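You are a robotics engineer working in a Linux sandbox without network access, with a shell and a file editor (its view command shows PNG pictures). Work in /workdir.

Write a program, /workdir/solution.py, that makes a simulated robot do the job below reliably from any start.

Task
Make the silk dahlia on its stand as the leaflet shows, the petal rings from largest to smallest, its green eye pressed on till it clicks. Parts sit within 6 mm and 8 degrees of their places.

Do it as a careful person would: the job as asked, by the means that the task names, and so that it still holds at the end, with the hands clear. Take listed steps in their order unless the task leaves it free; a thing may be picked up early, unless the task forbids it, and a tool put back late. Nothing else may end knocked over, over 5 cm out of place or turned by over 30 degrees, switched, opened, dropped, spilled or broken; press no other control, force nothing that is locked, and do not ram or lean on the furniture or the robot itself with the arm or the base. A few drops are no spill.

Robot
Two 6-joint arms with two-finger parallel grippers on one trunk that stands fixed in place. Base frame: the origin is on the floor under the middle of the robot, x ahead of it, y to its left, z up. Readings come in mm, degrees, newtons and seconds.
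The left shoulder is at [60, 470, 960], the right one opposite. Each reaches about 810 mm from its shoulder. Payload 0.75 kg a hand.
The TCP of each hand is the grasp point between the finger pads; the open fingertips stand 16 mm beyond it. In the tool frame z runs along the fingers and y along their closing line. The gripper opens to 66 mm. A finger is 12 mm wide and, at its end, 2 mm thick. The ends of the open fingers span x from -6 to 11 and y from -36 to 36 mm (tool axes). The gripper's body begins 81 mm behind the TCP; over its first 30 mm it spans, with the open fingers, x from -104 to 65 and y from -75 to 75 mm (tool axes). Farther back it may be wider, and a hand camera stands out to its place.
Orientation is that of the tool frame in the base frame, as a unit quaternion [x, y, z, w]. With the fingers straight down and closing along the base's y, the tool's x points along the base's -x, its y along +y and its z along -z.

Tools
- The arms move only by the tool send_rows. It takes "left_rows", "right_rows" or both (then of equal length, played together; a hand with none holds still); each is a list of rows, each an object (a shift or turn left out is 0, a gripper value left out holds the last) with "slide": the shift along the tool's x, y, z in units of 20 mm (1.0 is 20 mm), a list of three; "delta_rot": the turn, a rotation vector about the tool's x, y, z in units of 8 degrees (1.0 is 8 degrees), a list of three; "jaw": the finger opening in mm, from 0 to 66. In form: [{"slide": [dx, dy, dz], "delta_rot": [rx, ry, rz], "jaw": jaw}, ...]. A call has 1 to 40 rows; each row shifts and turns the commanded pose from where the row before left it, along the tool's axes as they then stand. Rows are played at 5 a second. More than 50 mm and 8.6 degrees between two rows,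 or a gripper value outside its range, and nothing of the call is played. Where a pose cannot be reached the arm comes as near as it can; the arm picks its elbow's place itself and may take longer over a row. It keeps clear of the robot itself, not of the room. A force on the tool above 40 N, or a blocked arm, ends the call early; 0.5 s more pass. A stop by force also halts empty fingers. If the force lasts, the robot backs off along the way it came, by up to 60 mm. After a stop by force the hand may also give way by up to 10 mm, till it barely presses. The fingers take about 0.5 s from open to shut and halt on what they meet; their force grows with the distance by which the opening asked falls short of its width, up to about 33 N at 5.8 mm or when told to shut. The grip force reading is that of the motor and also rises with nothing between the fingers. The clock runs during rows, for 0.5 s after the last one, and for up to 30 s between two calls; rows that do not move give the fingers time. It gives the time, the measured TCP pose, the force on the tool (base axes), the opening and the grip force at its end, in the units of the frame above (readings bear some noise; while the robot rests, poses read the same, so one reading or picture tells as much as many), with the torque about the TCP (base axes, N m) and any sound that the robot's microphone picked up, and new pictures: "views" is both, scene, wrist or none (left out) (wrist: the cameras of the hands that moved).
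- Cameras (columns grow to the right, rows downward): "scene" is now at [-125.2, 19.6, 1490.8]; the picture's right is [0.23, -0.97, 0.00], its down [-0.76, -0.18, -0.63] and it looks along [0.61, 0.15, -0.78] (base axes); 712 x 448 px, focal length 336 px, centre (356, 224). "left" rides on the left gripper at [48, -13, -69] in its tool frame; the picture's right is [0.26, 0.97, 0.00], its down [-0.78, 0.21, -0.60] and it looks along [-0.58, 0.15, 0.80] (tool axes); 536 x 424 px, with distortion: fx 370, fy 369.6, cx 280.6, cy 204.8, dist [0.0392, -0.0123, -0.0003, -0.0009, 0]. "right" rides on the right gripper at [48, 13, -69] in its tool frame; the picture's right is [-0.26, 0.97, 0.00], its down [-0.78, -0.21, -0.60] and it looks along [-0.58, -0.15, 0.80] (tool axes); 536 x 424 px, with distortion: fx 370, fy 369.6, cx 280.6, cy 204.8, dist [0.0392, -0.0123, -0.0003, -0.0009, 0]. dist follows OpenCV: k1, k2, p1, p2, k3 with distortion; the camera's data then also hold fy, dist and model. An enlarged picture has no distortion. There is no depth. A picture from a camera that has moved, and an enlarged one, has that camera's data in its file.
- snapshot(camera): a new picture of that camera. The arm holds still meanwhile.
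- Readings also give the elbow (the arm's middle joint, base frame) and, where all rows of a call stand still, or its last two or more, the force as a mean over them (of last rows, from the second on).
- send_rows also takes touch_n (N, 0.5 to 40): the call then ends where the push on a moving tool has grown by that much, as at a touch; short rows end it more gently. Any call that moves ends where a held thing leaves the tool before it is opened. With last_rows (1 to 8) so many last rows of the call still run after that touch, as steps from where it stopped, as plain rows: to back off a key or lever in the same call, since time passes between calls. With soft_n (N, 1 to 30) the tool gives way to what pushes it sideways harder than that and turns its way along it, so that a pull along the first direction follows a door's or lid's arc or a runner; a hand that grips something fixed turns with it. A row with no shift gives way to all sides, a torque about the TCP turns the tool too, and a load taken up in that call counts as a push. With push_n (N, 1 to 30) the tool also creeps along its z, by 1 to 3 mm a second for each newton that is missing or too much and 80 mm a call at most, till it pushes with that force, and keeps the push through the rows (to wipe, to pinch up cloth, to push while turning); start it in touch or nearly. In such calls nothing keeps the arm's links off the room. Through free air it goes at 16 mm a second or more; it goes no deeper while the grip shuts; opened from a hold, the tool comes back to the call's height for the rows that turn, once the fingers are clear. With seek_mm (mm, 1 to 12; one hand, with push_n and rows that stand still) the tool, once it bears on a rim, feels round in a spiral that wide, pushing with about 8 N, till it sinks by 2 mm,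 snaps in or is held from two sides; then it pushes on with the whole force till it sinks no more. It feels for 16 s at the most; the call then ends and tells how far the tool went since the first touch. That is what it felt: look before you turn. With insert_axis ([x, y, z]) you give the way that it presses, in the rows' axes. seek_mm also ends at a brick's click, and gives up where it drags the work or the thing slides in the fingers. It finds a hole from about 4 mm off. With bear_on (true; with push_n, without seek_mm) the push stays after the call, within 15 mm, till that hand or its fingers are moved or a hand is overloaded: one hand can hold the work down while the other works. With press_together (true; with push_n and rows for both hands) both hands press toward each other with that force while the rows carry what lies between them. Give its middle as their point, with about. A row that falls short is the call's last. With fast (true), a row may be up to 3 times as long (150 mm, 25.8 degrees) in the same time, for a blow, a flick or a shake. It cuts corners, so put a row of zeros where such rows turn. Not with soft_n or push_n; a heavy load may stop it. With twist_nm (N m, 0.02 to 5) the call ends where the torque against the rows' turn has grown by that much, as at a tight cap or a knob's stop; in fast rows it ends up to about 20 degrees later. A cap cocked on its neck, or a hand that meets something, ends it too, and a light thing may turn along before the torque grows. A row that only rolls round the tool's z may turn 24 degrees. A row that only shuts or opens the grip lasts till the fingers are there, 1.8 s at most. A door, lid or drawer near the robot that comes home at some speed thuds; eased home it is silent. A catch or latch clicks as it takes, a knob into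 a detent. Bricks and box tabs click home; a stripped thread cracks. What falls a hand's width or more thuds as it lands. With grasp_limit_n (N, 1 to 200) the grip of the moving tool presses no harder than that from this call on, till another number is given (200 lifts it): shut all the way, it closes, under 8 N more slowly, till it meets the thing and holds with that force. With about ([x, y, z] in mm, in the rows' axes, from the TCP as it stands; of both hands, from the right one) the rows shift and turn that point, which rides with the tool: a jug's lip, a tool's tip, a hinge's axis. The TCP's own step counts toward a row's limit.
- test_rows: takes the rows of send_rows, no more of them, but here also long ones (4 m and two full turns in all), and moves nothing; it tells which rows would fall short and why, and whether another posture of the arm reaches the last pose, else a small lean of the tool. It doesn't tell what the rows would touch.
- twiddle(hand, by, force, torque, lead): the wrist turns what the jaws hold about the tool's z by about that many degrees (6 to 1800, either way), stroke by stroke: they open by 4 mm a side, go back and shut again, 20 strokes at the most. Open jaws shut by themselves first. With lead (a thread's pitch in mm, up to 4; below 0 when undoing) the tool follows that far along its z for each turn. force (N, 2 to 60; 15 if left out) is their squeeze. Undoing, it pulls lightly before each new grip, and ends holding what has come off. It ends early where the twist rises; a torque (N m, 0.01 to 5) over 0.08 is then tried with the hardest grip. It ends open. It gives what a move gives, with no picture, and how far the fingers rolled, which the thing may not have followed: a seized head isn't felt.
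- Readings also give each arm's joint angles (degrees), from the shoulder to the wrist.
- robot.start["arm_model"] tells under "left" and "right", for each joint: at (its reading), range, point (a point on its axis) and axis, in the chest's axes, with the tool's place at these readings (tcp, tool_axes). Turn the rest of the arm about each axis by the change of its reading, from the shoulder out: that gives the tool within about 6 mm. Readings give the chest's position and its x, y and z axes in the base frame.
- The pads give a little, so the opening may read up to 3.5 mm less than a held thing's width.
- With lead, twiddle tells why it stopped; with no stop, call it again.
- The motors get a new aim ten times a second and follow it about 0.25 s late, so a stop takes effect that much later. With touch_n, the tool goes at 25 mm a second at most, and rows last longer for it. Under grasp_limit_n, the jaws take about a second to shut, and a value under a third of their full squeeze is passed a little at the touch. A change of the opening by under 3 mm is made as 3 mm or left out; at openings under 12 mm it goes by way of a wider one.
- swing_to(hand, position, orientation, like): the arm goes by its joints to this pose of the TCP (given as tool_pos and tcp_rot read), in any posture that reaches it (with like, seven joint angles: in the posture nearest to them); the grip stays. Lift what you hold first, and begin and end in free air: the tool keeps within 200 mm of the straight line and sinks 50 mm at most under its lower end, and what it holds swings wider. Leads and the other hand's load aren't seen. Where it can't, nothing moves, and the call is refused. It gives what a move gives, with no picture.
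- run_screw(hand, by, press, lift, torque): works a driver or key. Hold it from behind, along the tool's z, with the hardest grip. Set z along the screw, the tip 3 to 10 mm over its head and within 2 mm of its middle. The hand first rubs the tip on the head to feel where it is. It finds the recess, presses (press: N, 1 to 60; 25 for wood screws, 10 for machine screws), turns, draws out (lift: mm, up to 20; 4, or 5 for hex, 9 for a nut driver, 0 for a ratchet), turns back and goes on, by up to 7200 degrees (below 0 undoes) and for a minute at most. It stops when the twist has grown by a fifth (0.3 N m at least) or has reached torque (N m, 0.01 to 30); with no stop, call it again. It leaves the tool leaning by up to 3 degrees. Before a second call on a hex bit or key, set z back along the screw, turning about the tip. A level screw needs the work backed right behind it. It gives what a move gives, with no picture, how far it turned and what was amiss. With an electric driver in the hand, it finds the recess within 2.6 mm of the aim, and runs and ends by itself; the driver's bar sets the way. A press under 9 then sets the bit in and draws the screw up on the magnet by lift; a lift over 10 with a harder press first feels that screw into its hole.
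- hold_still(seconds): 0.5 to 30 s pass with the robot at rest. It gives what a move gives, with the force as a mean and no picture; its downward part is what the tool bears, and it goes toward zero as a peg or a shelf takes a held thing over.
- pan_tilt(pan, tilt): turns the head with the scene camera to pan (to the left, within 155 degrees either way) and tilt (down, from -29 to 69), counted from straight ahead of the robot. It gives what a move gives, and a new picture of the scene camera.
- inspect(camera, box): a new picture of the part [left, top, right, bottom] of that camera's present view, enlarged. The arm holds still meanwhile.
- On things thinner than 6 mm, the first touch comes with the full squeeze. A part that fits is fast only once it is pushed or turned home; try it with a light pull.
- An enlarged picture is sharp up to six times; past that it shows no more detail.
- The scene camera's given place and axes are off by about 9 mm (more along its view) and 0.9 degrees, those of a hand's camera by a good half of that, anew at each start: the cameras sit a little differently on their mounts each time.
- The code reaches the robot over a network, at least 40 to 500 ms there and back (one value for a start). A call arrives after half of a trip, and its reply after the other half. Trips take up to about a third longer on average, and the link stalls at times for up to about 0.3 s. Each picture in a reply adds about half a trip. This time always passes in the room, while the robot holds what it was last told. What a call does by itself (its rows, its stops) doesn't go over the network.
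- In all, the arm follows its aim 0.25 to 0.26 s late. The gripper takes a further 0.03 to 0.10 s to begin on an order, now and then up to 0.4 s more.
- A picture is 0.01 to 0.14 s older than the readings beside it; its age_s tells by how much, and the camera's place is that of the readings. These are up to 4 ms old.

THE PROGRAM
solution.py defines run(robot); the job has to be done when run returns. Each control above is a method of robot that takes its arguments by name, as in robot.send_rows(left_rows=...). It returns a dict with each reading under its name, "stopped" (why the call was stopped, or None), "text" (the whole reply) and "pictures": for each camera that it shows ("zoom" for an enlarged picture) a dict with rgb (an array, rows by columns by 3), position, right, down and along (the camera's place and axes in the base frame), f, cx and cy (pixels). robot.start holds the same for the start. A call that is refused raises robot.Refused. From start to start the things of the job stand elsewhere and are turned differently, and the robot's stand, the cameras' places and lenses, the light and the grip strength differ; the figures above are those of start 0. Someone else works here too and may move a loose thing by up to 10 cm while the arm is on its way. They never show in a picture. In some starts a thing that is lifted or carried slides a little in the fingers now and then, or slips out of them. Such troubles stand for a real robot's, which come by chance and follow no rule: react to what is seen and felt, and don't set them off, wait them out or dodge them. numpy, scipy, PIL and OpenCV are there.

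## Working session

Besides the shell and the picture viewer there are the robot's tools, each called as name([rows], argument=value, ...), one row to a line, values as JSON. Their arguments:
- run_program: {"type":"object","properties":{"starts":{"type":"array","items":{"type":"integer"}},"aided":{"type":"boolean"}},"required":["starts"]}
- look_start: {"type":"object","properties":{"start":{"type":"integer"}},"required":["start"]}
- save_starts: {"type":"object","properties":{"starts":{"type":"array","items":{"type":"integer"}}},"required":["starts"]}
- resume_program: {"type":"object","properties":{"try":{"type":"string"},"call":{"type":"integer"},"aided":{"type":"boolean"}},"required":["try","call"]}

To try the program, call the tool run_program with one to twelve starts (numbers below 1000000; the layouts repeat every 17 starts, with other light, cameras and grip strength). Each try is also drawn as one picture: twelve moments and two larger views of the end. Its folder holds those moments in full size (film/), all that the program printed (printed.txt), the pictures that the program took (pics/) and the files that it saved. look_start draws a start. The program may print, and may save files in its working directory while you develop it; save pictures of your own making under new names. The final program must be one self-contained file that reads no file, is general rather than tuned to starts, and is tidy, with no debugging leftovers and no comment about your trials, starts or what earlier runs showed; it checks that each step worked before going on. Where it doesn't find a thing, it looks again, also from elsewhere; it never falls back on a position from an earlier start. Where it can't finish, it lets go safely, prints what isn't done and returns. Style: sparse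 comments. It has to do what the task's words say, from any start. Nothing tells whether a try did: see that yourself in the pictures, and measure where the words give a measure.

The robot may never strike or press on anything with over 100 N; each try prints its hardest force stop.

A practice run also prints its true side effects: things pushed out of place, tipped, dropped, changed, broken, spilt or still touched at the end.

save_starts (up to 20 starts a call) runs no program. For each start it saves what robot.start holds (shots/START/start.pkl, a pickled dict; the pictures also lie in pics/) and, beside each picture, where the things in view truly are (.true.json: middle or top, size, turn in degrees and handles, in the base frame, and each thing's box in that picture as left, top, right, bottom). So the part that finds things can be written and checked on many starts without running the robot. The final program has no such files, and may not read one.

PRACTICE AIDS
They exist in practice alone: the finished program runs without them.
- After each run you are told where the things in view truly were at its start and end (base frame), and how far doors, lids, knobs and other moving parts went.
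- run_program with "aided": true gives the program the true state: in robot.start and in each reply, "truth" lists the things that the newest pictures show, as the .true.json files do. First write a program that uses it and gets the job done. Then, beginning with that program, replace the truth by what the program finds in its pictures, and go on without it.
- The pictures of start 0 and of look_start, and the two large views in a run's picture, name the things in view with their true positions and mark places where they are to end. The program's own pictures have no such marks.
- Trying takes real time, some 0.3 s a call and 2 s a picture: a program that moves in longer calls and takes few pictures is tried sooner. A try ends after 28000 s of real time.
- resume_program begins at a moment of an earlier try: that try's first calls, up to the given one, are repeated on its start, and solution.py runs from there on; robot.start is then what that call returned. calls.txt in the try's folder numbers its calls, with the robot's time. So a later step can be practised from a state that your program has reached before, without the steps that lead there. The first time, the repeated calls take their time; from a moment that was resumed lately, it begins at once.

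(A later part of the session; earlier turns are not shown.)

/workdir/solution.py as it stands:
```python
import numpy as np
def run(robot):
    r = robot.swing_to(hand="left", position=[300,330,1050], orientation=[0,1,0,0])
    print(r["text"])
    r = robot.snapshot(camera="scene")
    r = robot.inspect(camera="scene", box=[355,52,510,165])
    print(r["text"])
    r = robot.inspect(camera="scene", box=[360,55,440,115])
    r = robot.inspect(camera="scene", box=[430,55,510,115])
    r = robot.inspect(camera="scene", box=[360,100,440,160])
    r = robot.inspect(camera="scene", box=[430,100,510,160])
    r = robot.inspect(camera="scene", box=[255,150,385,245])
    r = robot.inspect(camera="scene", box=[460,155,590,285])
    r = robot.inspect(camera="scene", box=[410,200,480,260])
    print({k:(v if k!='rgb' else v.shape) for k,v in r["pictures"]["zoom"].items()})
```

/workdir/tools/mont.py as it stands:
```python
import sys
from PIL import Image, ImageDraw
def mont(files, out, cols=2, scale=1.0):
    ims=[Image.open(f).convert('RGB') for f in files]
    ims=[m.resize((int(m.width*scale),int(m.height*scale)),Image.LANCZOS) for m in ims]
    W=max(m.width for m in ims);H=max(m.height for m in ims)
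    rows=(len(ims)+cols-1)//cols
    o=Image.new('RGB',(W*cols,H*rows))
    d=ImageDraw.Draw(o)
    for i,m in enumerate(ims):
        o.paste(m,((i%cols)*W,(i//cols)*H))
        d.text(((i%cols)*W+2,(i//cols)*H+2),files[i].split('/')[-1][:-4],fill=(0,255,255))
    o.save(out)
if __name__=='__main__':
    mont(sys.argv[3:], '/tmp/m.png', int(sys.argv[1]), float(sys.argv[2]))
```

View /tmp/m.png

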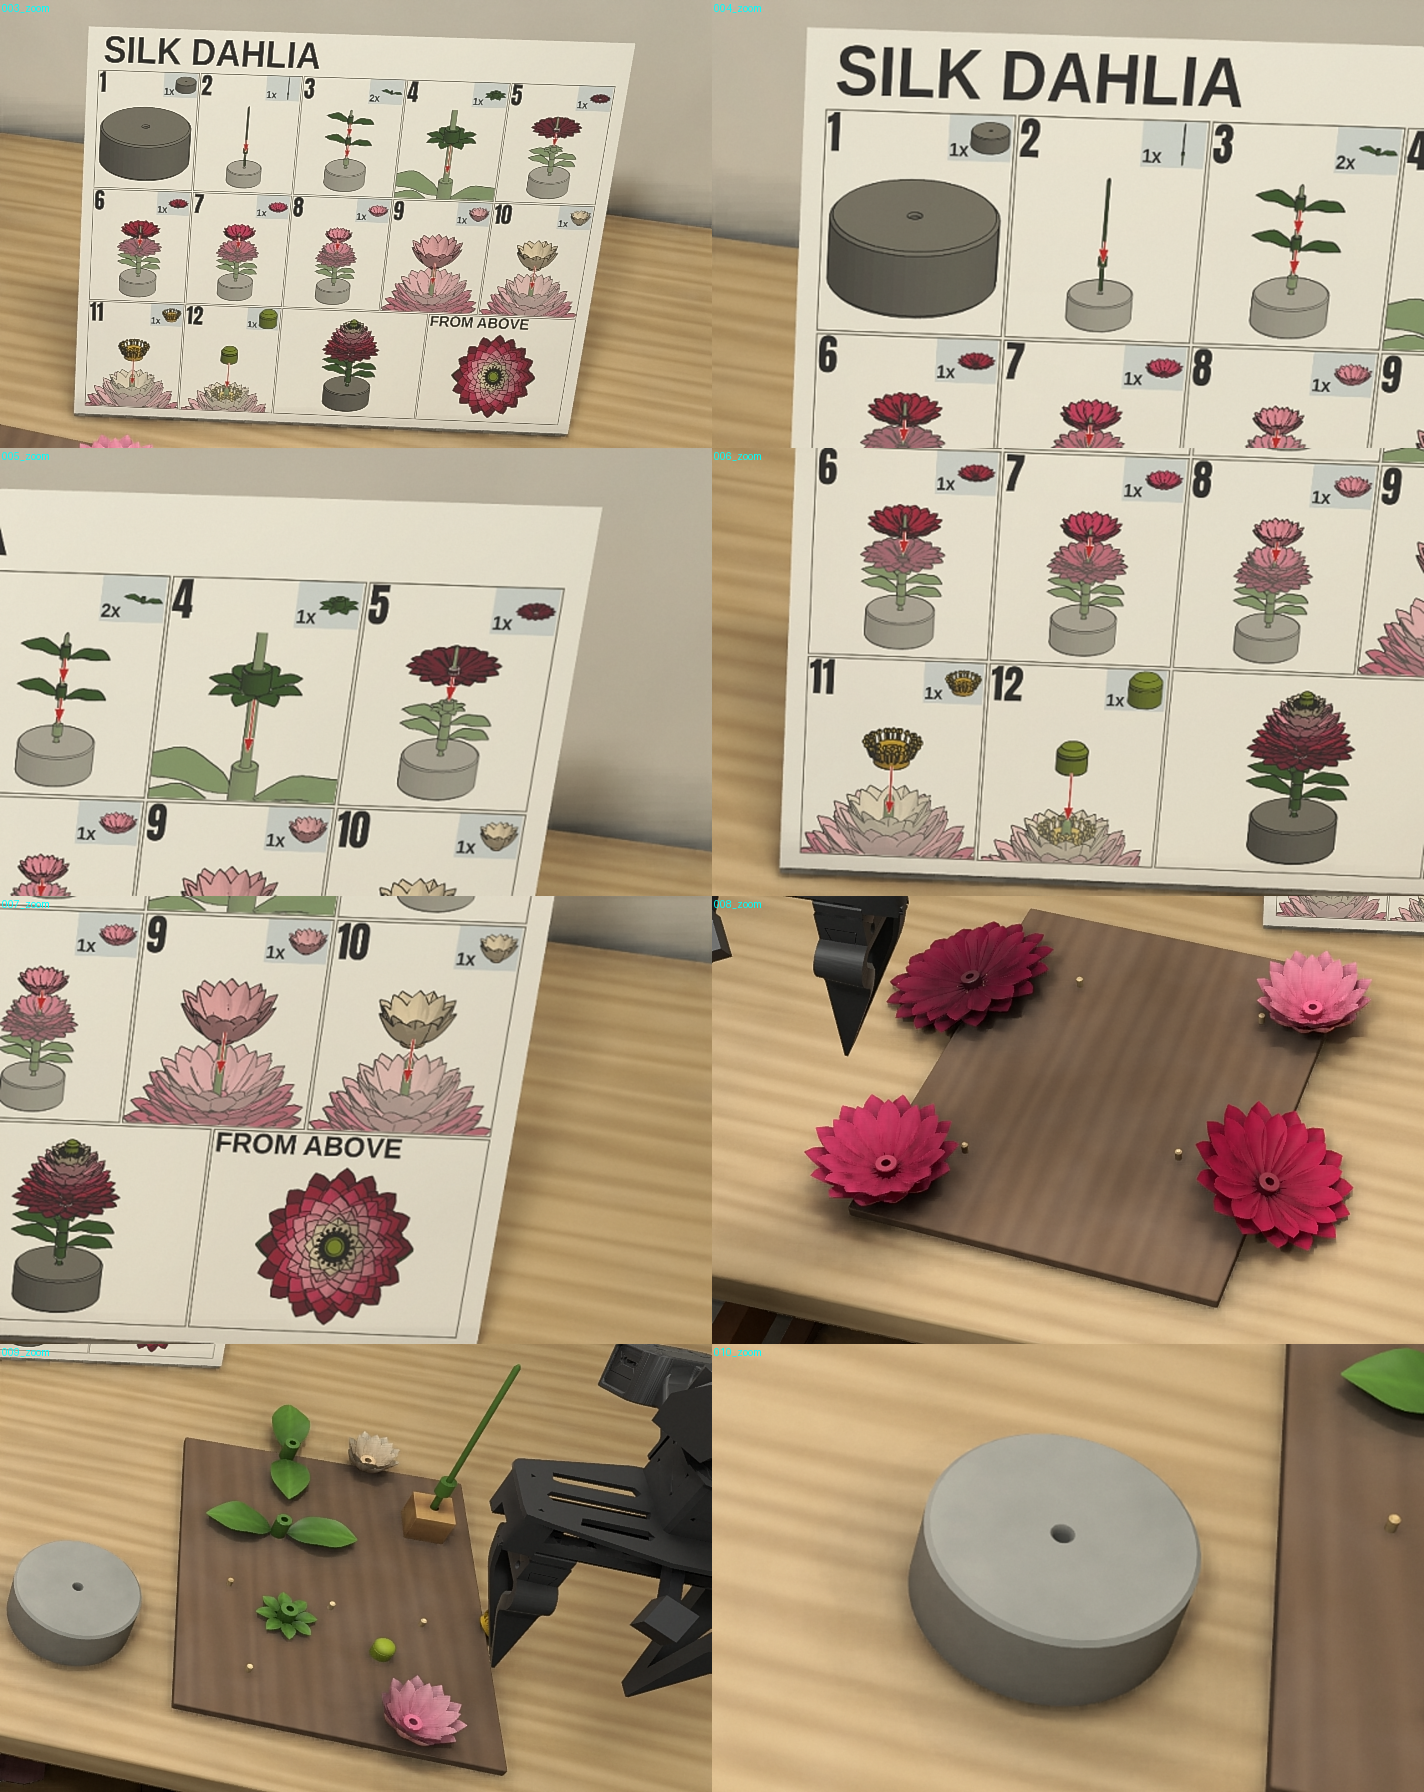

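```bash
cd /workdir; python3 - <<'EOF'
import json,pickle
for s in range(17):
    t=json.load(open(f'shots/{s}/pics/000_scene.true.json'))['things']
    d=pickle.load(open(f'shots/{s}/start.pkl','rb'))
    print('--',s,d['left_tool_pos'],d['right_tool_pos'],d['head pan, tilt'],d['pictures']['scene']['position'],d['pictures']['scene']['f'], d['pictures']['left']['f'])
    print('; '.join(f"{x['name'].split()[-1][:5]}{int(x['size'][0])} {[int(v) for v in x['centre']]} y{int(x['yaw'])} t{x['tilt']}" for x in t))
EOF
```

```text
-- 0 [349.5, 39.4, 964.3] [321.8, -303.7, 994.9] [13.5, 51.0] [-125.2   19.6 1490.8] 336.3 370.0
stand100 [484, -75, 760] y155 t0; stem13 [652, -358, 837] y-90 t2; colla124 [613, -240, 757] y-90 t0; colla124 [710, -249, 757] y178 t0; calyx48 [520, -244, 754] y-176 t0; ring124 [636, 403, 751] y94 t14; ring110 [502, 157, 757] y125 t23; ring96 [457, 392, 760] y159 t0; ring82 [661, 165, 761] y29 t0; ring62 [436, -332, 762] y-141 t0; ring48 [714, -317, 760] y15 t0; crown30 [552, -406, 752] y108 t40; eye16 [502, -316, 755] y-178 t0; board240 [565, -280, 757] y-90 t0; board240 [567, 278, 747] y-93 t0
-- 1 [347.3, 59.8, 996.4] [343.7, -332.8, 1028.9] [8.3, 45.3] [-117.8   13.  1499.5] 280.2 370.0
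stand100 [397, -22, 760] y150 t0; stem13 [570, -413, 837] y-90 t2; colla124 [532, -295, 757] y-90 t0; colla124 [599, -295, 757] y-90 t0; calyx48 [464, -254, 754] y-90 t0; ring124 [564, 324, 754] y-108 t0; ring110 [366, 146, 758] y-164 t0; ring96 [299, 351, 757] y-160 t25; ring82 [561, 175, 761] y-135 t0; ring62 [349, -265, 762] y27 t0; ring48 [418, -447, 760] y105 t0; crown30 [523, -434, 755] y156 t0; eye16 [593, -478, 747] y-56 t180; board240 [483, -334, 757] y-90 t0; board240 [452, 232, 747] y-93 t0
-- 2 [343.1, 80.9, 1032.1] [410.9, -316.3, 986.9] [12.3, 57.3] [-132.3   16.4 1482. ] 272.4 370.0
stand100 [486, 19, 760] y12 t0; stem13 [557, -357, 837] y-85 t2; colla124 [531, -148, 751] y-73 t13; colla124 [600, -186, 757] y-76 t0; calyx48 [531, -261, 754] y-49 t0; ring124 [546, 415, 754] y118 t0; ring110 [350, 174, 756] y-91 t21; ring96 [315, 353, 758] y-79 t27; ring82 [541, 198, 761] y-84 t0; ring62 [321, -212, 762] y-65 t0; ring48 [379, -329, 760] y-65 t0; crown30 [391, -391, 755] y117 t0; eye16 [536, -320, 755] y82 t0; board240 [464, -287, 757] y-85 t0; board240 [471, 299, 747] y-91 t0
-- 3 [348.9, 48.0, 964.0] [312.9, -163.5, 1078.4] [11.0, 46.9] [-120.2   16.9 1497. ] 265.2 370.0
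stand100 [493, 19, 760] y-158 t0; stem13 [552, -358, 837] y-90 t2; colla124 [331, -362, 757] y-92 t0; colla124 [609, -172, 757] y76 t0; calyx48 [495, -223, 754] y-100 t0; ring124 [528, 413, 753] y37 t16; ring110 [399, 179, 758] y96 t0; ring96 [328, 416, 759] y157 t28; ring82 [550, 214, 761] y-90 t0; ring62 [317, -190, 762] y-174 t0; ring48 [626, -331, 754] y-90 t47; crown30 [555, -305, 755] y24 t0; eye16 [477, -354, 755] y-81 t0; board240 [465, 290, 747] y-90 t0; board240 [465, -280, 757] y-90 t0; leafl420 [772, 11, 873] y-87 t0
-- 4 [284.4, 47.2, 1050.6] [301.1, -184.9, 1094.5] [2.0, 43.4] [-115.2    3.2 1502.5] 336.1 370.0
stand100 [424, 56, 760] y-79 t0; stem13 [552, -358, 837] y-90 t2; colla124 [331, -198, 757] y-51 t0; colla124 [629, -363, 750] y121 t6; calyx48 [499, -215, 754] y-71 t0; ring124 [497, 380, 754] y-93 t2; ring110 [308, 212, 758] y86 t0; ring96 [322, 419, 760] y-175 t0; ring82 [446, 226, 761] y35 t0; ring62 [592, -167, 762] y-107 t0; ring48 [377, -298, 760] y-77 t0; crown30 [534, -398, 755] y-158 t0; eye16 [480, -369, 755] y17 t0; board240 [465, -280, 757] y-90 t0; board240 [446, 306, 747] y-93 t0
-- 5 [348.4, 49.2, 964.6] [417.4, -341.7, 1039.1] [8.5, 59.7] [-134.4   10.9 1478.9] 276.1 370.0
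stand100 [405, -38, 760] y-141 t0; stem13 [558, -400, 837] y-89 t2; colla124 [516, -283, 757] y-89 t0; colla124 [583, -281, 757] y-89 t0; calyx48 [447, -244, 754] y-89 t0; ring124 [580, 367, 754] y178 t0; ring110 [378, 138, 758] y118 t0; ring96 [408, 365, 760] y174 t0; ring82 [559, 180, 761] y-61 t0; ring62 [305, -257, 756] y18 t35; ring48 [366, -424, 760] y-12 t0; crown30 [465, -462, 747] y-39 t0; eye16 [514, -370, 755] y52 t0; board240 [469, -324, 757] y-89 t0; board240 [448, 256, 747] y-88 t0; leafl420 [756, -17, 873] y-88 t0
-- 6 [286.3, 32.1, 1038.9] [436.9, -342.4, 987.6] [8.8, 44.9] [-117.6   13.8 1500.3] 285.8 370.0
stand100 [440, -38, 760] y-58 t0; stem13 [552, -358, 837] y-90 t2; colla124 [513, -240, 757] y-90 t0; colla124 [594, -199, 757] y-117 t0; calyx48 [445, -200, 754] y-90 t0; ring124 [625, 350, 748] y108 t9; ring110 [327, 261, 758] y83 t0; ring96 [447, 400, 760] y42 t0; ring82 [447, 241, 761] y71 t0; ring62 [312, -147, 755] y174 t24; ring48 [627, -316, 754] y-18 t39; crown30 [591, -390, 755] y95 t0; eye16 [452, -376, 755] y25 t0; board240 [465, -280, 757] y-90 t0; board240 [450, 330, 747] y-94 t0
-- 7 [334.0, 114.1, 1042.2] [302.7, -182.6, 1084.3] [7.8, 58.1] [-132.2   10.3 1480.9] 314.1 370.0
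stand100 [414, 54, 760] y-13 t0; stem13 [602, -308, 837] y-90 t2; colla124 [569, -196, 757] y77 t0; colla124 [630, -190, 757] y-90 t0; calyx48 [495, -150, 754] y-90 t0; ring124 [661, 471, 754] y-36 t0; ring110 [476, 274, 758] y125 t0; ring96 [484, 468, 760] y-73 t0; ring82 [360, 418, 754] y-19 t3; ring62 [385, -97, 755] y111 t24; ring48 [411, -363, 753] y60 t17; crown30 [459, -254, 755] y-123 t0; eye16 [641, -313, 755] y131 t0; board240 [515, -230, 757] y-90 t0; board240 [531, 381, 747] y-90 t0
-- 8 [402.2, 106.7, 964.8] [428.1, -345.3, 1007.9] [-10.6, 49.9] [-123.1  -15.8 1492.5] 303.7 370.0
stand100 [469, -54, 760] y-163 t0; stem13 [552, -358, 837] y-90 t2; colla124 [513, -240, 757] y-90 t0; colla124 [613, -176, 757] y92 t0; calyx48 [441, -162, 754] y95 t0; ring124 [591, 420, 754] y-49 t0; ring110 [424, 172, 756] y95 t21; ring96 [330, 310, 760] y22 t0; ring82 [594, 183, 761] y129 t0; ring62 [355, -181, 762] y101 t0; ring48 [459, -412, 754] y140 t44; crown30 [621, -350, 752] y120 t39; board240 [465, -280, 757] y-90 t0; board240 [474, 300, 747] y-89 t0; leafl420 [778, 8, 873] y-91 t0
-- 9 [333.9, 113.2, 1042.1] [318.0, -153.4, 1057.6] [-1.8, 46.0] [-117.6   -2.8 1498.4] 359.6 370.0
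stand100 [457, -10, 760] y129 t0; stem13 [558, -321, 837] y-91 t2; colla124 [521, -202, 757] y-91 t0; colla124 [588, -203, 757] y-91 t0; calyx48 [453, -161, 754] y-91 t0; ring124 [547, 394, 754] y-87 t0; ring110 [397, 243, 758] y-65 t0; ring96 [367, 434, 760] y-52 t0; ring82 [580, 260, 761] y171 t1; ring62 [336, -147, 762] y101 t0; ring48 [608, -351, 760] y-51 t0; crown30 [394, -346, 755] y-153 t0; eye16 [361, -231, 755] y22 t0; board240 [472, -241, 757] y-91 t0; board240 [468, 334, 747] y-87 t0
-- 10 [275.1, 89.5, 1070.6] [378.6, -174.5, 1001.1] [8.8, 48.6] [-121.3   13.2 1494.5] 322.3 370.0
stand100 [467, 85, 760] y151 t0; stem13 [555, -283, 837] y-96 t2; colla124 [529, -161, 757] y-96 t0; colla124 [595, -168, 757] y-96 t0; calyx48 [323, -116, 750] y93 t17; ring124 [558, 495, 754] y-89 t0; ring110 [348, 314, 758] y106 t0; ring96 [340, 507, 760] y-24 t0; ring82 [481, 334, 761] y122 t0; ring62 [333, -201, 762] y72 t0; ring48 [393, -319, 754] y-158 t50; crown30 [459, -306, 755] y175 t0; eye16 [589, -255, 755] y40 t0; board240 [477, -196, 757] y-96 t0
-- 11 [325.1, 137.2, 1026.1] [312.7, -163.1, 1048.4] [6.2, 53.7] [-126.5    8.8 1487. ] 278.0 370.0
stand100 [474, 111, 760] y25 t0; stem13 [555, -268, 837] y-87 t2; colla124 [510, -153, 757] y-87 t0; colla124 [592, -116, 757] y-81 t0; calyx48 [449, -154, 754] y-98 t0; ring124 [602, 438, 754] y14 t0; ring110 [392, 307, 758] y163 t3; ring96 [443, 448, 760] y51 t0; ring82 [538, 287, 761] y74 t0; ring62 [316, -93, 762] y150 t0; ring48 [364, -217, 760] y142 t0; crown30 [507, -266, 755] y-44 t0; eye16 [592, -307, 755] y-112 t0; board240 [464, -195, 757] y-87 t0; board240 [464, 335, 747] y-96 t0
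-- 12 [277.3, 80.8, 1048.3] [343.0, -238.8, 1084.2] [2.5, 52.1] [-124.2    3.5 1489.3] 363.6 370.0
stand100 [487, 68, 760] y-36 t0; stem13 [552, -358, 837] y-90 t2; colla124 [488, -148, 751] y107 t20; colla124 [578, -180, 757] y85 t0; calyx48 [711, -326, 746] y99 t0; ring124 [584, 381, 754] y-26 t0; ring110 [334, 172, 758] y-12 t0; ring96 [384, 416, 759] y-46 t28; ring82 [550, 214, 761] y-90 t0; ring62 [393, -197, 762] y75 t0; ring48 [387, -375, 760] y-161 t0; crown30 [558, -399, 755] y32 t0; eye16 [502, -339, 755] y-42 t0; board240 [465, -280, 757] y-90 t0; board240 [465, 290, 747] y-90 t0
-- 13 [272.4, 95.5, 1075.4] [311.1, -166.9, 1056.3] [-6.5, 49.9] [-122.2   -9.7 1492.5] 300.8 370.0
stand100 [378, 20, 760] y-20 t0; stem13 [502, -308, 837] y-90 t2; colla124 [463, -190, 757] y-90 t0; colla124 [579, -160, 751] y91 t49; calyx48 [255, -353, 749] y-8 t15; ring124 [530, 423, 754] y68 t0; ring110 [381, 241, 758] y-79 t0; ring96 [363, 373, 760] y116 t0; ring82 [516, 252, 761] y-79 t0; ring62 [295, -112, 762] y135 t0; ring48 [296, -227, 760] y45 t0; crown30 [536, -264, 755] y96 t0; eye16 [310, -297, 755] y57 t0; board240 [415, -230, 757] y-90 t0; board240 [419, 311, 747] y-79 t0
-- 14 [273.3, 94.4, 1080.9] [364.0, -203.3, 1041.5] [21.6, 64.6] [-145.    24.6 1472.8] 265.8 370.0
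stand100 [392, 73, 760] y16 t0; stem13 [552, -258, 837] y-90 t2; colla124 [327, -309, 749] y-4 t1; colla124 [593, -151, 757] y114 t4; calyx48 [497, -93, 754] y-120 t0; ring124 [599, 510, 754] y-91 t0; ring110 [384, 259, 754] y-108 t17; ring96 [335, 464, 760] y-133 t0; ring82 [581, 309, 761] y169 t2; ring62 [303, -124, 756] y54 t35; ring48 [360, -225, 760] y-90 t0; crown30 [459, -305, 752] y-174 t41; eye16 [600, -277, 755] y94 t0; board240 [465, -180, 757] y-90 t0
-- 15 [326.7, 134.7, 1022.8] [326.1, -134.9, 1029.8] [14.5, 61.4] [-138.2   17.9 1476.7] 303.2 370.0
stand100 [380, 71, 760] y163 t0; stem13 [562, -280, 837] y-89 t2; colla124 [522, -162, 757] y-89 t0; colla124 [589, -162, 757] y-89 t0; calyx48 [438, -98, 754] y44 t0; ring124 [510, 406, 754] y-5 t1; ring110 [347, 308, 758] y-96 t0; ring96 [307, 464, 760] y43 t0; ring82 [517, 267, 758] y-109 t30; ring62 [355, -89, 762] y89 t0; ring48 [384, -311, 760] y25 t0; crown30 [487, -279, 755] y152 t0; eye16 [388, -243, 755] y-38 t0; board240 [474, -203, 757] y-89 t0; board240 [443, 397, 747] y-90 t0
-- 16 [333.7, 112.9, 1000.9] [422.0, -271.7, 996.8] [13.7, 59.6] [-135.5   17.3 1479. ] 337.7 370.0
stand100 [483, -13, 760] y-55 t0; stem13 [552, -308, 837] y-90 t2; colla124 [513, -190, 757] y-90 t0; colla124 [596, -194, 757] y-74 t0; calyx48 [445, -150, 754] y-90 t0; ring124 [517, 416, 754] y-6 t0; ring110 [339, 277, 758] y142 t0; ring96 [350, 424, 760] y-20 t0; ring82 [531, 216, 761] y-93 t0; ring62 [324, -200, 762] y-97 t0; ring48 [372, -347, 760] y133 t0; crown30 [585, -360, 750] y158 t29; eye16 [447, -336, 755] y-54 t0; board240 [465, -230, 757] y-90 t0; board240 [472, 336, 747] y-96 t0
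```

```bash
cd /workdir; pip list 2>/dev/null | head -50; which gcc g++ cc; cat > lib0.py <<'EOF'
import numpy as np, json, pickle
from scipy.spatial.transform import Rotation as Rot
DOWN = Rot.from_quat([0,1,0,0]).as_matrix()
def Rz(d): return Rot.from_euler('z',d,degrees=True).as_matrix()
def Ry(d): return Rot.from_euler('y',d,degrees=True).as_matrix()
def Rx(d): return Rot.from_euler('x',d,degrees=True).as_matrix()
class Bot:
    def __init__(s, robot):
        s.r=robot; s.last=robot.start
    def pose(s,h):
        return np.array(s.last[h+'_tool_pos']), Rot.from_quat(s.last[h+'_tcp_rot']).as_matrix()
    def rows(s,h,p,R,jaw=None,step=30,p0=None,R0=None):
        if p0 is None: p0,R0=s.pose(h)
        rv=Rot.from_matrix(R0.T@R).as_rotvec()
        n=int(max(1,np.ceil(np.linalg.norm(p-p0)/step),np.ceil(np.degrees(np.linalg.norm(rv))/8)))
        out=[]
        for i in range(n):
            Ri=R0@Rot.from_rotvec(rv*i/n).as_matrix()
            row=dict(slide=(Ri.T@(p-p0)/n/20).tolist(),delta_rot=(np.degrees(rv)/n/8).tolist())
            if jaw is not None: row['jaw']=jaw
            out.append(row)
        return out
    def send(s,h,rows,**k):
        s.last=s.r.send_rows(**{h+'_rows':rows},**k); return s.last
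    def go(s,h,p,R,jaw=None,step=30,**k):
        p=np.array(p,float)
        r=s.send(h,s.rows(h,p,R,jaw,step),**k)
        q,Q=s.pose(h)
        print('go',h,np.round(p,1),'err',np.round(q-p,1),np.round(np.degrees(Rot.from_matrix(Q@R.T).as_rotvec()),1),'F',r[h+'_contact_force'],'w',r[h+'_gripper_width'],r['stopped'],'t',r['t'])
        return r
EOF
cat lib0.py > solution.py; cat >> solution.py <<'EOF'
def run(robot):
    b=Bot(robot)
    b.go('left',[300,330,1050],DOWN)
    h='right'
    b.go(h,[400,-200,950],DOWN)
    for i in range(3):
        b.send(h,[dict(slide=[0,0,0])]); print('zero',b.pose(h)[0])
    for ax in range(3):
      for sg in (1,-1):
        for i in range(6):
            v=[0,0,0]; v[ax]=sg*0.05
            b.send(h,[dict(slide=v)]); print('1mm',ax,sg,b.pose(h)[0],b.last[h+'_joint angles'],b.last[h+'_contact_force'])
    print(b.last['text'])
    for p in ([520,-244,800],[436,-332,810],[502,-316,790],[613,-240,800],[552,-430,800],[484,-75,820]):
        b.go(h,b.pose(h)[0]*[1,1,0]+[0,0,880],DOWN)
        b.go(h,[p[0],p[1],880],DOWN)
        r=b.go(h,p,DOWN,views='wrist')
        r=robot.inspect(camera=h,box=[160,10,400,200])
    print(r.get('truth'))
    b.go(h,[484,-75,900],DOWN,jaw=0,views='wrist')
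    b.go(h,[484,-75,900],DOWN,jaw=12,views='wrist')
    b.go(h,[484,-75,900],DOWN,jaw=25,views='wrist')
    r=robot.inspect(camera='scene',box=[400,130,500,260])
EOF
```

```text
which: no gcc in (/usr/local/sbin:/usr/local/bin:/usr/sbin:/usr/bin:/sbin:/bin)
which: no g++ in (/usr/local/sbin:/usr/local/bin:/usr/sbin:/usr/bin:/sbin:/bin)
which: no cc in (/usr/local/sbin:/usr/local/bin:/usr/sbin:/usr/bin:/sbin:/bin)
```

run_program(starts=[0], aided=true)

```text
start 0: the program ran to its end; ended at 74 s after 69 calls; force stops 0; side effects: none; picture: runs/003_start0/film.png
truly, at the start (base frame, mm): flower stand middle [484.0, -75.0, 760.0], turned 155.0 degrees; dahlia stem middle [652.0, -358.0, 837.0], turned -90.0 degrees; dahlia leaf collar middle [613.0, -240.0, 757.0], turned -90.0 degrees; dahlia leaf collar middle [710.0, -249.0, 757.0], turned 178.0 degrees; dahlia calyx middle [520.0, -244.0, 754.0], turned -176.0 degrees; petal ring middle [636.0, 403.0, 751.0], turned 94.0 degrees; petal ring middle [502.0, 157.0, 757.0], turned 125.0 degrees; petal ring middle [457.0, 392.0, 760.0], turned 159.0 degrees; petal ring middle [661.0, 165.0, 761.0], turned 29.0 degrees; petal ring middle [436.0, -332.0, 762.0], turned -141.0 degrees; petal ring middle [714.0, -317.0, 760.0], turned 15.0 degrees; stamen crown middle [552.0, -406.0, 752.0], turned 108.0 degrees; flower eye middle [502.0, -316.0, 755.0], turned -178.0 degrees; dahlia trimmings board middle [565.0, -280.0, 757.0], turned -90.0 degrees; dahlia parts board middle [567.0, 278.0, 747.0], turned -93.0 degrees
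truly, at the end (base frame, mm): flower stand middle [484.0, -75.0, 760.0], turned 155.0 degrees; dahlia stem middle [652.0, -358.0, 837.0], turned -90.0 degrees; dahlia leaf collar middle [613.0, -240.0, 757.0], turned -90.0 degrees; dahlia leaf collar middle [710.0, -249.0, 757.0], turned 178.0 degrees; dahlia calyx middle [520.0, -244.0, 754.0], turned -176.0 degrees; petal ring middle [636.0, 403.0, 751.0], turned 94.0 degrees; petal ring middle [502.0, 157.0, 757.0], turned 125.0 degrees; petal ring middle [457.0, 392.0, 760.0], turned 159.0 degrees; petal ring middle [661.0, 165.0, 761.0], turned 29.0 degrees; petal ring middle [436.0, -332.0, 762.0], turned -141.0 degrees; petal ring middle [714.0, -317.0, 760.0], turned 15.0 degrees; stamen crown middle [552.0, -406.0, 752.0], turned 108.0 degrees; flower eye middle [502.0, -316.0, 755.0], turned -178.0 degrees; dahlia trimmings board middle [565.0, -280.0, 757.0], turned -90.0 degrees; dahlia parts board middle [567.0, 278.0, 747.0], turned -93.0 degrees; dahlia leaflet middle [882.0, 33.0, 873.0], turned -79.0 degrees
6.0 None t 68.7
[{'name': 'flower stand', 'centre': [484.0, -75.0, 760.0], 'size': [100.0, 100.0, 40.0], 'yaw': 155.0, 'tilt': 0, 'foot_top_z': [740.0, 780.0]}, {'name': 'dahlia stem', 'centre': [652.0, -358.0, 837.0], 'size': [13.0, 13.0, 178.0], 'yaw': -90.0, 'tilt': 2, 'foot_top_z': [748.0, 926.0]}, {'name': 'dahlia leaf collar', 'centre': [613.0, -240.0, 757.0], 'size': [124.0, 34.0, 18.0], 'yaw': -90.0, 'tilt': 0, 'foot_top_z': [748.0, 766.0]}, {'name': 'dahlia leaf collar', 'centre': [710.0, -249.0, 757.0], 'size': [124.0, 34.0, 18.0], 'yaw': 178.0, 'tilt': 0, 'foot_top_z': [748.0, 766.0]}, {'name': 'dahlia calyx', 'centre': [520.0, -244.0, 754.0], 'size': [48.0, 48.0, 13.0], 'yaw': -176.0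, 'tilt': 0, 'foot_top_z': [748.0, 761.0]}, {'name': 'petal ring', 'centre': [636.0, 403.0, 751.0], 'size': [124.0, 118.0, 12.0], 'yaw': 94.0, 'tilt': 14, 'foot_top_z': [728.0, 773.0]}, {'name': 'petal ring', 'centre': [502.0, 157.0, 757.0], 'size': [110.0, 105.0, 20.0], 'yaw': 125.0, 'tilt': 23, 'foot_top_z': [719.0, 795.0]}, {'name': 'petal ring', 'centre': [457.0, 392.0, 760.0], 'size': [96.0, 91.0, 24.0], 'yaw': 159.0, 'tilt': 0, 'foot_top_z': [748.0, 772.0]}, {'name': 'petal ring', 'centre': [661.0, 165.0, 761.0], 'size': [82.0, 78.0, 26.0], 'yaw': 29.0, 'tilt': 0, 'foot_top_z': [748.0, 774.0]}, {'name': 'petal ring', 'centre': [436.0, -332.0, 762.0], 'size': [62.0, 59.0, 28.0], 'yaw': -141.0, 'tilt': 0, 'foot_top_z': [748.0, 775.0]}, {'name': 'petal ring', 'centre': [714.0, -317.0, 760.0], 'size': [48.0, 46.0, 24.0], 'yaw': 15.0, 'tilt': 0, 'foot_top_z': [748.0, 771.0]}, {'name': 'flower eye', 'centre': [502.0, -316.0, 755.0], 'size': [16.0, 16.0, 14.0], 'yaw': -178.0, 'tilt': 0, 'foot_top_z': [748.0, 762.0]}, {'name': 'dahlia trimmings board', 'centre': [565.0, -280.0, 757.0], 'size': [240.0, 300.0, 34.0], 'yaw': -90.0, 'tilt': 0, 'foot_top_z': [740.0, 774.0]}, {'name': 'dahlia parts board', 'centre': [567.0, 278.0, 747.0], 'size': [240.0, 300.0, 15.0], 'yaw': -93.0, 'tilt': 0, 'foot_top_z': [740.0, 755.0]}, {'name': 'dahlia leaflet', 'centre': [882.0, 33.0, 873.0], 'size': [420.0, 193.0, 265.0], 'yaw': -79.0, 'tilt': 0, 'foot_top_z': [740.0, 1005.0]}]
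go right [484. -75. 900.] err [ -1.3  -1.2 -14.7] [-0.9  1.1  0.1] F [-2.8, -2.7, -2.3] w 0.0 None t 70.5
go right [484. -75. 900.] err [-0.6 -0.8 -7.3] [-0.3  0.5  0.1] F [7.9, 5.8, -0.7] w 12.0 None t 72.0
go right [484. -75. 900.] err [-0.5 -0.8  3.3] [-0.1  0.1 -0.2] F [-1.6, -2.2, -2.9] w 25.1 None t 73.5
```

save_starts(starts=[17,18,35])

```text
shots/17: start.pkl, pics/000_scene.true.json, pics/000_right.true.json, pics/000_left.true.json
shots/18: start.pkl, pics/000_scene.true.json, pics/000_right.true.json, pics/000_left.true.json
shots/35: start.pkl, pics/000_scene.true.json, pics/000_right.true.json, pics/000_left.true.json
```

```bash
cd /workdir; cut -c1-170 runs/003_start0/printed.txt; python3 - <<'EOF'
import json,pickle
for s in (17,18,35):
    t=json.load(open(f'shots/{s}/pics/000_scene.true.json'))['things']
    d=pickle.load(open(f'shots/{s}/start.pkl','rb'))
    print('--',s,d['left_tool_pos'],d['right_tool_pos'],d['head pan, tilt'],d['pictures']['scene']['position'],d['pictures']['scene']['f'], d['pictures']['left']['f'])
    print('; '.join(f"{x['name'].split()[-1][:5]}{int(x['size'][0])} {[int(v) for v in x['centre']]} y{int(x['yaw'])} t{x['tilt']}" for x in t))
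EOF
python3 -c "
import pkgutil
print([m.name for m in pkgutil.iter_modules() if 'site-packages' in str(m.module_finder)])"
python3 tools/mont.py 3 0.9 $(ls runs/003_start0/pics/*.png | grep -v 000_ | grep -v zoom)
```

```text
go left [ 300.  330. 1050.] err [ 1.8 -1.7 -1.7] [-0.3 -0.1  0. ] F [3.5, -2.5, 0.8] w 66.0 None t 2.8
go right [ 400. -200.  950.] err [-1.8 -5.3  1.4] [-0.5  0.3  0. ] F [-3.2, -2.3, -0.9] w 66.0 None t 4.5
zero [ 398.8 -204.8  951.8]
zero [ 398.9 -204.7  951.9]
zero [ 399.  -204.6  952. ]
1mm 0 1 [ 398.1 -203.2  951.8] [38.3, 16.6, 0.0, 88.7, -0.1, 75.2, 38.2] [-1.6, -1.1, 1.3]
1mm 0 1 [ 398.1 -203.2  951.8] [38.3, 16.6, 0.0, 88.7, -0.1, 75.2, 38.2] [-1.2, -1.5, 0.2]
1mm 0 1 [ 398.2 -202.5  952. ] [38.4, 16.6, 0.0, 88.7, -0.1, 75.0, 38.4] [-1.1, -0.6, 0.2]
1mm 0 1 [ 397.4 -201.7  951.5] [38.5, 16.6, 0.0, 88.7, 0.0, 75.0, 38.5] [0.1, 0.3, 1.8]
1mm 0 1 [ 396.7 -200.3  951.6] [38.7, 16.6, 0.0, 88.7, 0.0, 74.9, 38.7] [1.5, 1.2, 2.0]
1mm 0 1 [ 396.4 -200.6  950.6] [38.7, 16.6, 0.0, 88.9, 0.0, 74.8, 38.7] [1.0, 2.3, 2.0]
1mm 0 -1 [ 396.  -200.8  949.9] [38.7, 16.6, 0.0, 89.0, 0.0, 74.7, 38.7] [2.7, 1.6, 1.5]
1mm 0 -1 [ 396.  -200.8  949.8] [38.7, 16.6, 0.0, 89.1, 0.0, 74.7, 38.7] [0.7, -0.8, 0.0]
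1mm 0 -1 [ 396.  -200.8  949.7] [38.7, 16.6, 0.0, 89.1, 0.0, 74.7, 38.7] [-1.3, -1.4, 0.5]
1mm 0 -1 [ 396.1 -200.8  949.7] [38.7, 16.6, 0.0, 89.0, 0.0, 74.7, 38.7] [-3.5, -2.3, -0.5]
1mm 0 -1 [ 397.2 -200.5  950.2] [38.7, 16.8, 0.0, 88.7, 0.0, 74.8, 38.6] [-3.6, -3.2, -0.9]
1mm 0 -1 [ 398.  -200.3  949.6] [38.6, 17.0, 0.0, 88.6, 0.0, 74.8, 38.6] [-3.7, -2.8, -1.3]
1mm 1 1 [ 398.6 -199.9  949.9] [38.6, 17.1, 0.0, 88.3, 0.0, 75.0, 38.6] [-3.7, -3.5, -1.3]
1mm 1 1 [ 399.1 -199.5  949.8] [38.6, 17.2, 0.0, 88.1, 0.0, 75.0, 38.6] [-3.2, -2.7, -1.6]
1mm 1 1 [ 399.2 -199.4  950. ] [38.6, 17.2, 0.0, 88.0, 0.0, 75.1, 38.6] [-3.7, -3.1, -0.8]
1mm 1 1 [ 400.  -198.7  949.8] [38.6, 17.5, 0.0, 87.8, 0.0, 75.1, 38.6] [-3.7, -3.1, -0.7]
1mm 1 1 [ 399.4 -197.9  949.2] [38.7, 17.5, 0.0, 87.7, 0.0, 75.1, 38.7] [-3.5, -3.0, -0.1]
1mm 1 1 [ 399.8 -196.9  948.5] [38.8, 17.8, 0.0, 87.6, 0.0, 75.1, 38.8] [-3.7, -3.1, -1.1]
1mm 1 -1 [ 399.9 -196.8  948.5] [38.8, 17.8, 0.0, 87.5, 0.0, 75.2, 38.8] [-3.0, -0.8, 0.3]
1mm 1 -1 [ 399.9 -196.7  948.6] [38.8, 17.8, 0.0, 87.5, 0.0, 75.2, 38.8] [-1.9, -1.1, -0.6]
1mm 1 -1 [ 400.  -196.7  948.6] [38.8, 17.8, 0.0, 87.5, 0.0, 75.2, 38.8] [-1.1, -1.3, -0.1]
1mm 1 -1 [ 400.  -196.7  948.6] [38.8, 17.8, 0.0, 87.5, 0.0, 75.2, 38.8] [0.5, 1.1, 0.5]
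1mm 1 -1 [ 401.1 -198.   948.3] [38.6, 17.8, 0.0, 87.5, 0.0, 75.1, 38.6] [2.7, 2.1, 0.8]
1mm 1 -1 [ 401.6 -199.1  948.4] [38.5, 17.8, 0.0, 87.5, 0.0, 75.1, 38.4] [2.8, 2.2, 0.5]
1mm 2 1 [ 401.6 -199.2  948.3] [38.5, 17.8, 0.0, 87.6, 0.0, 75.1, 38.4] [3.6, 1.4, 0.7]
1mm 2 1 [ 401.  -199.7  946.6] [38.4, 17.8, 0.0, 87.9, 0.0, 74.8, 38.4] [1.8, 2.3, 0.5]
1mm 2 1 [ 401.2 -199.6  946.5] [38.4, 17.8, 0.0, 88.0, 0.0, 74.7, 38.4] [1.5, 3.1, 1.4]
1mm 2 1 [ 401.8 -199.3  946.2] [38.4, 17.8, 0.0, 88.0, 0.0, 74.6, 38.4] [1.7, 1.9, 1.3]
1mm 2 1 [ 401.6 -199.5  945.4] [38.4, 17.8, 0.0, 88.2, 0.0, 74.4, 38.4] [2.7, 1.7, 1.9]
1mm 2 1 [ 401.9 -199.3  945. ] [38.4, 17.8, 0.0, 88.2, 0.0, 74.2, 38.4] [2.6, 0.9, 1.5]
1mm 2 -1 [ 401.5 -199.2  944.8] [38.4, 17.8, 0.0, 88.3, 0.0, 74.2, 38.4] [0.8, 1.3, -0.1]
1mm 2 -1 [ 401.2 -199.5  944.8] [38.4, 17.8, 0.0, 88.3, 0.0, 74.3, 38.4] [-1.0, -0.9, -1.3]
1mm 2 -1 [ 400.7 -199.9  944.9] [38.4, 17.8, 0.0, 88.3, 0.0, 74.5, 38.4] [-3.4, -1.7, -0.3]
1mm 2 -1 [ 400.3 -200.2  945. ] [38.4, 17.8, 0.0, 88.2, 0.0, 74.7, 38.4] [-2.8, -1.6, -2.2]
1mm 2 -1 [ 400.4 -200.1  945.2] [38.4, 17.8, 0.0, 88.2, 0.0, 74.7, 38.4] [-1.1, -1.2, -0.7]
1mm 2 -1 [ 399.9 -200.7  945.4] [38.4, 17.8, 0.0, 88.2, 0.0, 74.9, 38.4] [-2.1, -1.6, -1.5]
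t: 39.1
left_tool_pos: [298.9, 330.5, 1048.1]
left_tcp_rot: [0.0, 1.0, -0.005, -0.001]
left_contact_force: [1.2, -0.6, -0.1]
left_wrist_torque: [0.02, -0.04, -0.01]
left_gripper_width: 66.0
left_grasp_force: 0.0
left_joint angles: [29.9, -15.6, 0.0, 108.9, 0.6, 86.6, 29.8]
left_elbow: [40.0, 482.1, 1264.9]
right_tool_pos: [399.9, -200.7, 945.4]
right_tcp_rot: [0.0, 1.0, -0.005, -0.005]
right_contact_force: [-2.1, -1.6, -1.5]
right_wrist_torque: [0.07, -0.05, 0.0]
right_gripper_width: 66.0
right_grasp_force: 0.0
right_joint angles: [38.4, 17.8, 0.0, 88.2, 0.0, 74.9, 38.4]
right_elbow: [176.1, -378.1, 1227.9]
right joints allow a turn about the tool's z of: [130.0, -210.0]
chest position: [-0.1, -0.1, 960.1]
chest axes: [[1.0, 0.0, 0.0], [0.0, 1.0, 0.0], [0.0, 0.0, 1.0]]
head pan, tilt: [13.5, 51.0]
go right [ 399.9 -200.7  880. ] err [ 3.8  2.4 10. ] [ 0.7 -1.  -0.1] F [1.4, 0.1, 2.0] w 66.0 None t 40.4
go right [ 520. -244.  880.] err [-4.3 -2.2 -6.6] [-0.3  0.7  0.1] F [-5.2, -1.9, -0.4] w 66.0 None t 42.1
go right [ 520. -244.  800.] err [4.5 3.1 3.5] [ 0.5 -0.3  0. ] F [-0.6, -1.9, 0.6] w 66.0 None t 43.5
go right [ 524.5 -240.9  880. ] err [ -7.   -1.4 -21.3] [-0.6  1.8  0. ] F [0.6, 0.2, -3.1] w 66.0 None t 45.2
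go right [ 436. -332.  880.] err [2.4 2.  9.5] [ 0.1 -0.8 -0.3] F [4.5, 2.3, -0.7] w 66.0 None t 46.9
go right [ 436. -332.  810.] err [ 3.3  0.4 10.4] [ 0.2 -1.3  0.2] F [1.0, 0.1, 1.4] w 66.0 None t 48.2
go right [ 439.3 -331.6  880. ] err [ -6.4  -3.1 -12.8] [-0.2  1.4  0.3] F [-0.1, -0.7, -3.1] w 66.0 None t 49.6
go right [ 502. -316.  880.] err [2.4 1.8 9.5] [ 0.5 -0.7 -0.3] F [-4.4, -0.7, 0.7] w 66.0 None t 51.0
go right [ 502. -316.  790.] err [ 7.  -0.7  3.8] [ 0.1 -0.7 -0.1] F [1.2, 0.0, 1.6] w 66.0 None t 52.5
go right [ 509.  -316.7  880. ] err [ -7.2   0.1 -18.5] [-0.8  1.7 -0.1] F [0.1, -0.2, -2.1] w 66.0 None t 54.1
go right [ 613. -240.  880.] err [-3.8 -4.4 18.7] [ 0.3 -1.1  0.5] F [-2.7, -1.9, 0.5] w 66.0 None t 56.0
go right [ 613. -240.  800.] err [-1.9 -1.7 -3.2] [-0.1  0.5 -0.2] F [-7.1, -3.3, 0.7] w 66.0 None t 57.4
go right [ 611.1 -241.7  880. ] err [ -1.9   0.1 -23.6] [-0.3  0.8 -0.2] F [0.2, -1.1, -2.0] w 66.0 None t 59.1
go right [ 552. -430.  880.] err [ 2.1 -2.5  1.4] [ 0.5 -0.2 -0.1] F [6.8, -0.1, -1.2] w 66.0 None t 61.2
go right [ 552. -430.  800.] err [ 5.8  1.1 14.6] [ 0.5 -1.3  0.5] F [0.5, -0.3, 2.0] w 66.0 None t 62.5
go right [ 557.8 -428.9  880. ] err [ -7.7  -0.7 -19.7] [0.1 2.1 0. ] F [0.8, 0.1, -2.5] w 66.0 None t 64.2
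go right [484. -75. 880.] err [1.9 3.2 8.1] [-0.8 -1.7  0.5] F [-6.3, -6.9, -1.3] w 66.0 None t 67.4
go right [484. -75. 820.] err [ 2.7 -0.3  5.4] [ 0.3 -0.8 -0.5] F [1.3, 1.1, 1.3] w 66.0 None t 68.7
[{'name': 'flower stand', 'centre': [484.0, -75.0, 760.0], 'size': [100.0, 100.0, 40.0], 'yaw': 155.0, 'tilt': 0, 'foot_top_z': [740.0, 780.0]}, {'name': 'dahlia stem', '
go right [484. -75. 900.] err [ -1.3  -1.2 -14.7] [-0.9  1.1  0.1] F [-2.8, -2.7, -2.3] w 0.0 None t 70.5
go right [484. -75. 900.] err [-0.6 -0.8 -7.3] [-0.3  0.5  0.1] F [7.9, 5.8, -0.7] w 12.0 None t 72.0
go right [484. -75. 900.] err [-0.5 -0.8  3.3] [-0.1  0.1 -0.2] F [-1.6, -2.2, -2.9] w 25.1 None t 73.5
-- 17 [346.5, 62.3, 984.8] [453.6, -334.4, 996.0] [6.3, 43.8] [-116.    10.1 1502. ] 352.9 370.0
stand100 [484, -75, 760] y155 t0; stem13 [652, -358, 837] y-90 t2; colla124 [613, -240, 757] y-90 t0; colla124 [710, -249, 757] y178 t0; calyx48 [520, -244, 754] y-176 t0; ring124 [636, 403, 751] y94 t14; ring110 [502, 157, 757] y125 t23; ring96 [457, 392, 760] y159 t0; ring82 [661, 165, 761] y29 t0; ring62 [436, -332, 762] y-141 t0; ring48 [714, -317, 760] y15 t0; crown30 [552, -406, 752] y108 t40; eye16 [502, -316, 755] y-178 t0; board240 [565, -280, 757] y-90 t0; board240 [567, 278, 747] y-93 t0
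-- 18 [284.8, 46.5, 1053.0] [335.5, -305.0, 995.2] [-2.8, 56.2] [-129.2   -3.8 1483.6] 337.2 370.0
stand100 [397, -22, 760] y150 t0; stem13 [570, -413, 837] y-90 t2; colla124 [532, -295, 757] y-90 t0; colla124 [599, -295, 757] y-90 t0; calyx48 [464, -254, 754] y-90 t0; ring124 [564, 324, 754] y-108 t0; ring110 [366, 146, 758] y-164 t0; ring96 [299, 351, 757] y-160 t25; ring82 [561, 175, 761] y-135 t0; ring62 [349, -265, 762] y27 t0; ring48 [418, -447, 760] y105 t0; crown30 [523, -434, 755] y156 t0; eye16 [593, -478, 747] y-56 t180; board240 [483, -334, 757] y-90 t0; board240 [452, 232, 747] y-93 t0
-- 35 [288.0, 3.9, 1037.8] [314.6, -274.5, 1096.7] [0.4, 50.8] [-1.2260e+02  6.0000e-01  1.4912e+03] 303.5 370.0
stand100 [397, -22, 760] y150 t0; stem13 [570, -413, 837] y-90 t2; colla124 [532, -295, 757] y-90 t0; colla124 [599, -295, 757] y-90 t0; calyx48 [464, -254, 754] y-90 t0; ring124 [564, 324, 754] y-108 t0; ring110 [366, 146, 758] y-164 t0; ring96 [299, 351, 757] y-160 t25; ring82 [561, 175, 761] y-135 t0; ring62 [349, -265, 762] y27 t0; ring48 [418, -447, 760] y105 t0; crown30 [523, -434, 755] y156 t0; eye16 [593, -478, 747] y-56 t180; board240 [483, -334, 757] y-90 t0; board240 [452, 232, 747] y-93 t0
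['OpenGL', 'PIL', 'absl', 'etils', 'fsspec', 'glfw', 'importlib_resources', 'mujoco', 'numpy', 'scipy', 'typing_extensions', 'zipp']
```

View /tmp/m.png

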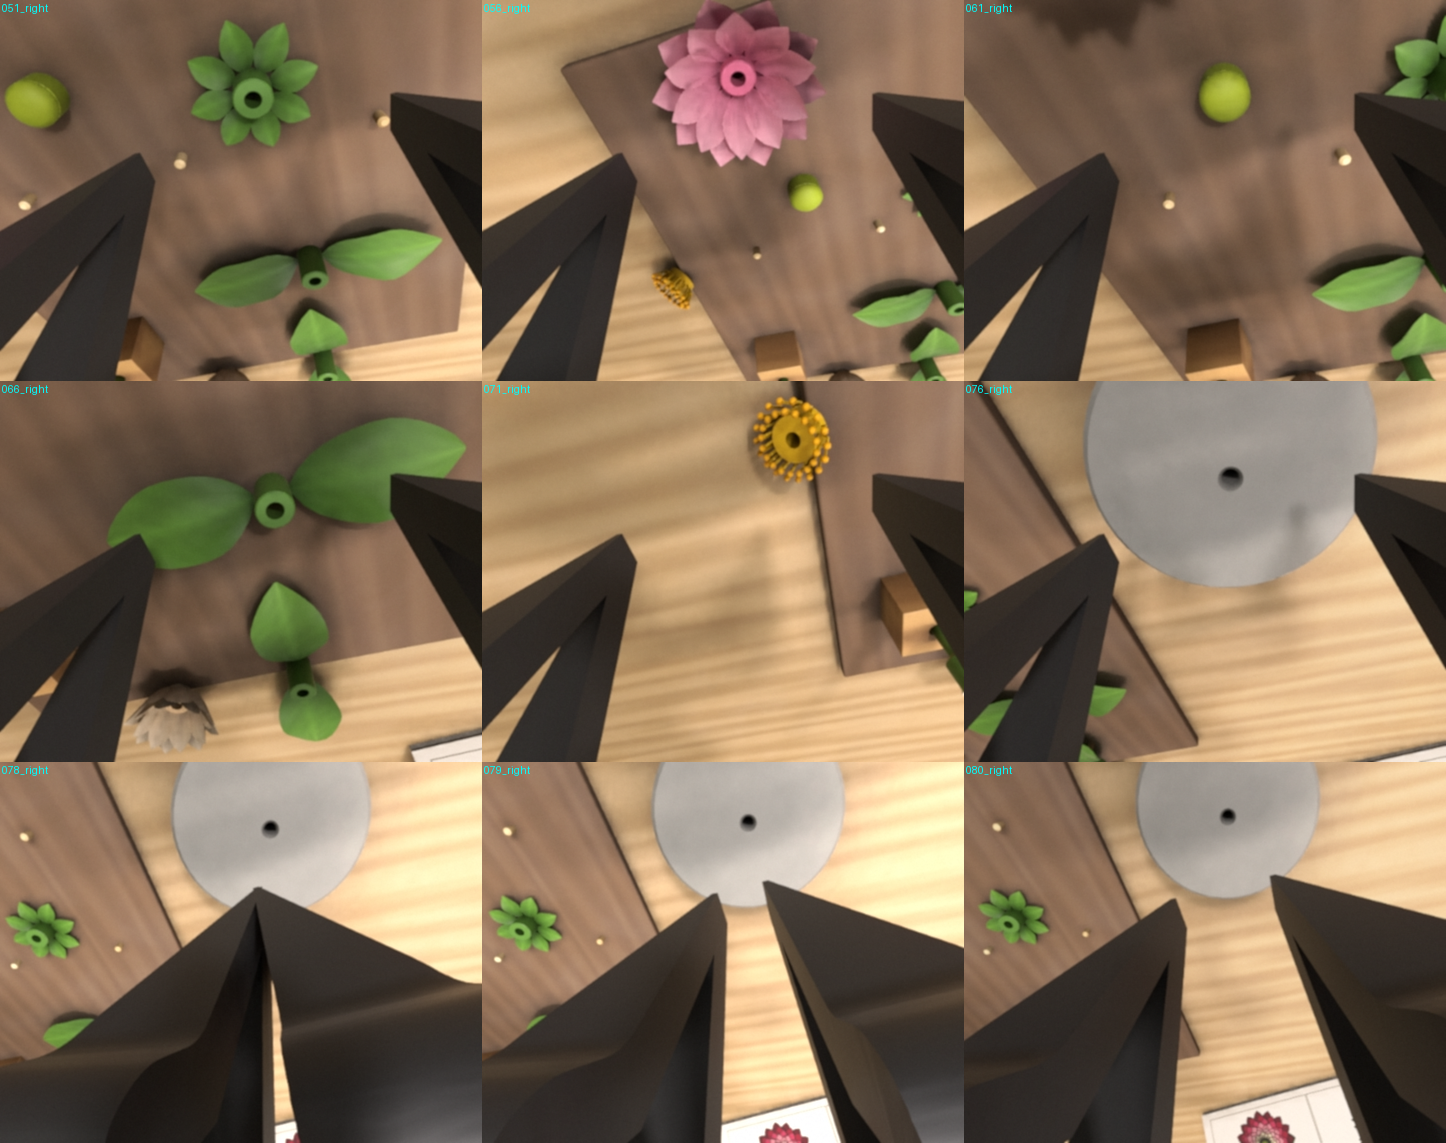

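```bash
cd /workdir; python3 tools/mont.py 3 0.9 $(ls runs/003_start0/pics/*.png | grep zoom); cat runs/003_start0/pics/052_zoom.json; ls runs/003_start0/pics | head -20
```

```text
000_left.json
000_left.png
000_right.json
000_right.png
000_scene.json
000_scene.png
051_right.json
051_right.png
053_zoom.json
053_zoom.png
056_right.json
056_right.png
057_zoom.json
057_zoom.png
061_right.json
061_right.png
062_zoom.json
062_zoom.png
066_right.json
066_right.pngcat: runs/003_start0/pics/052_zoom.json: No such file or directory
```

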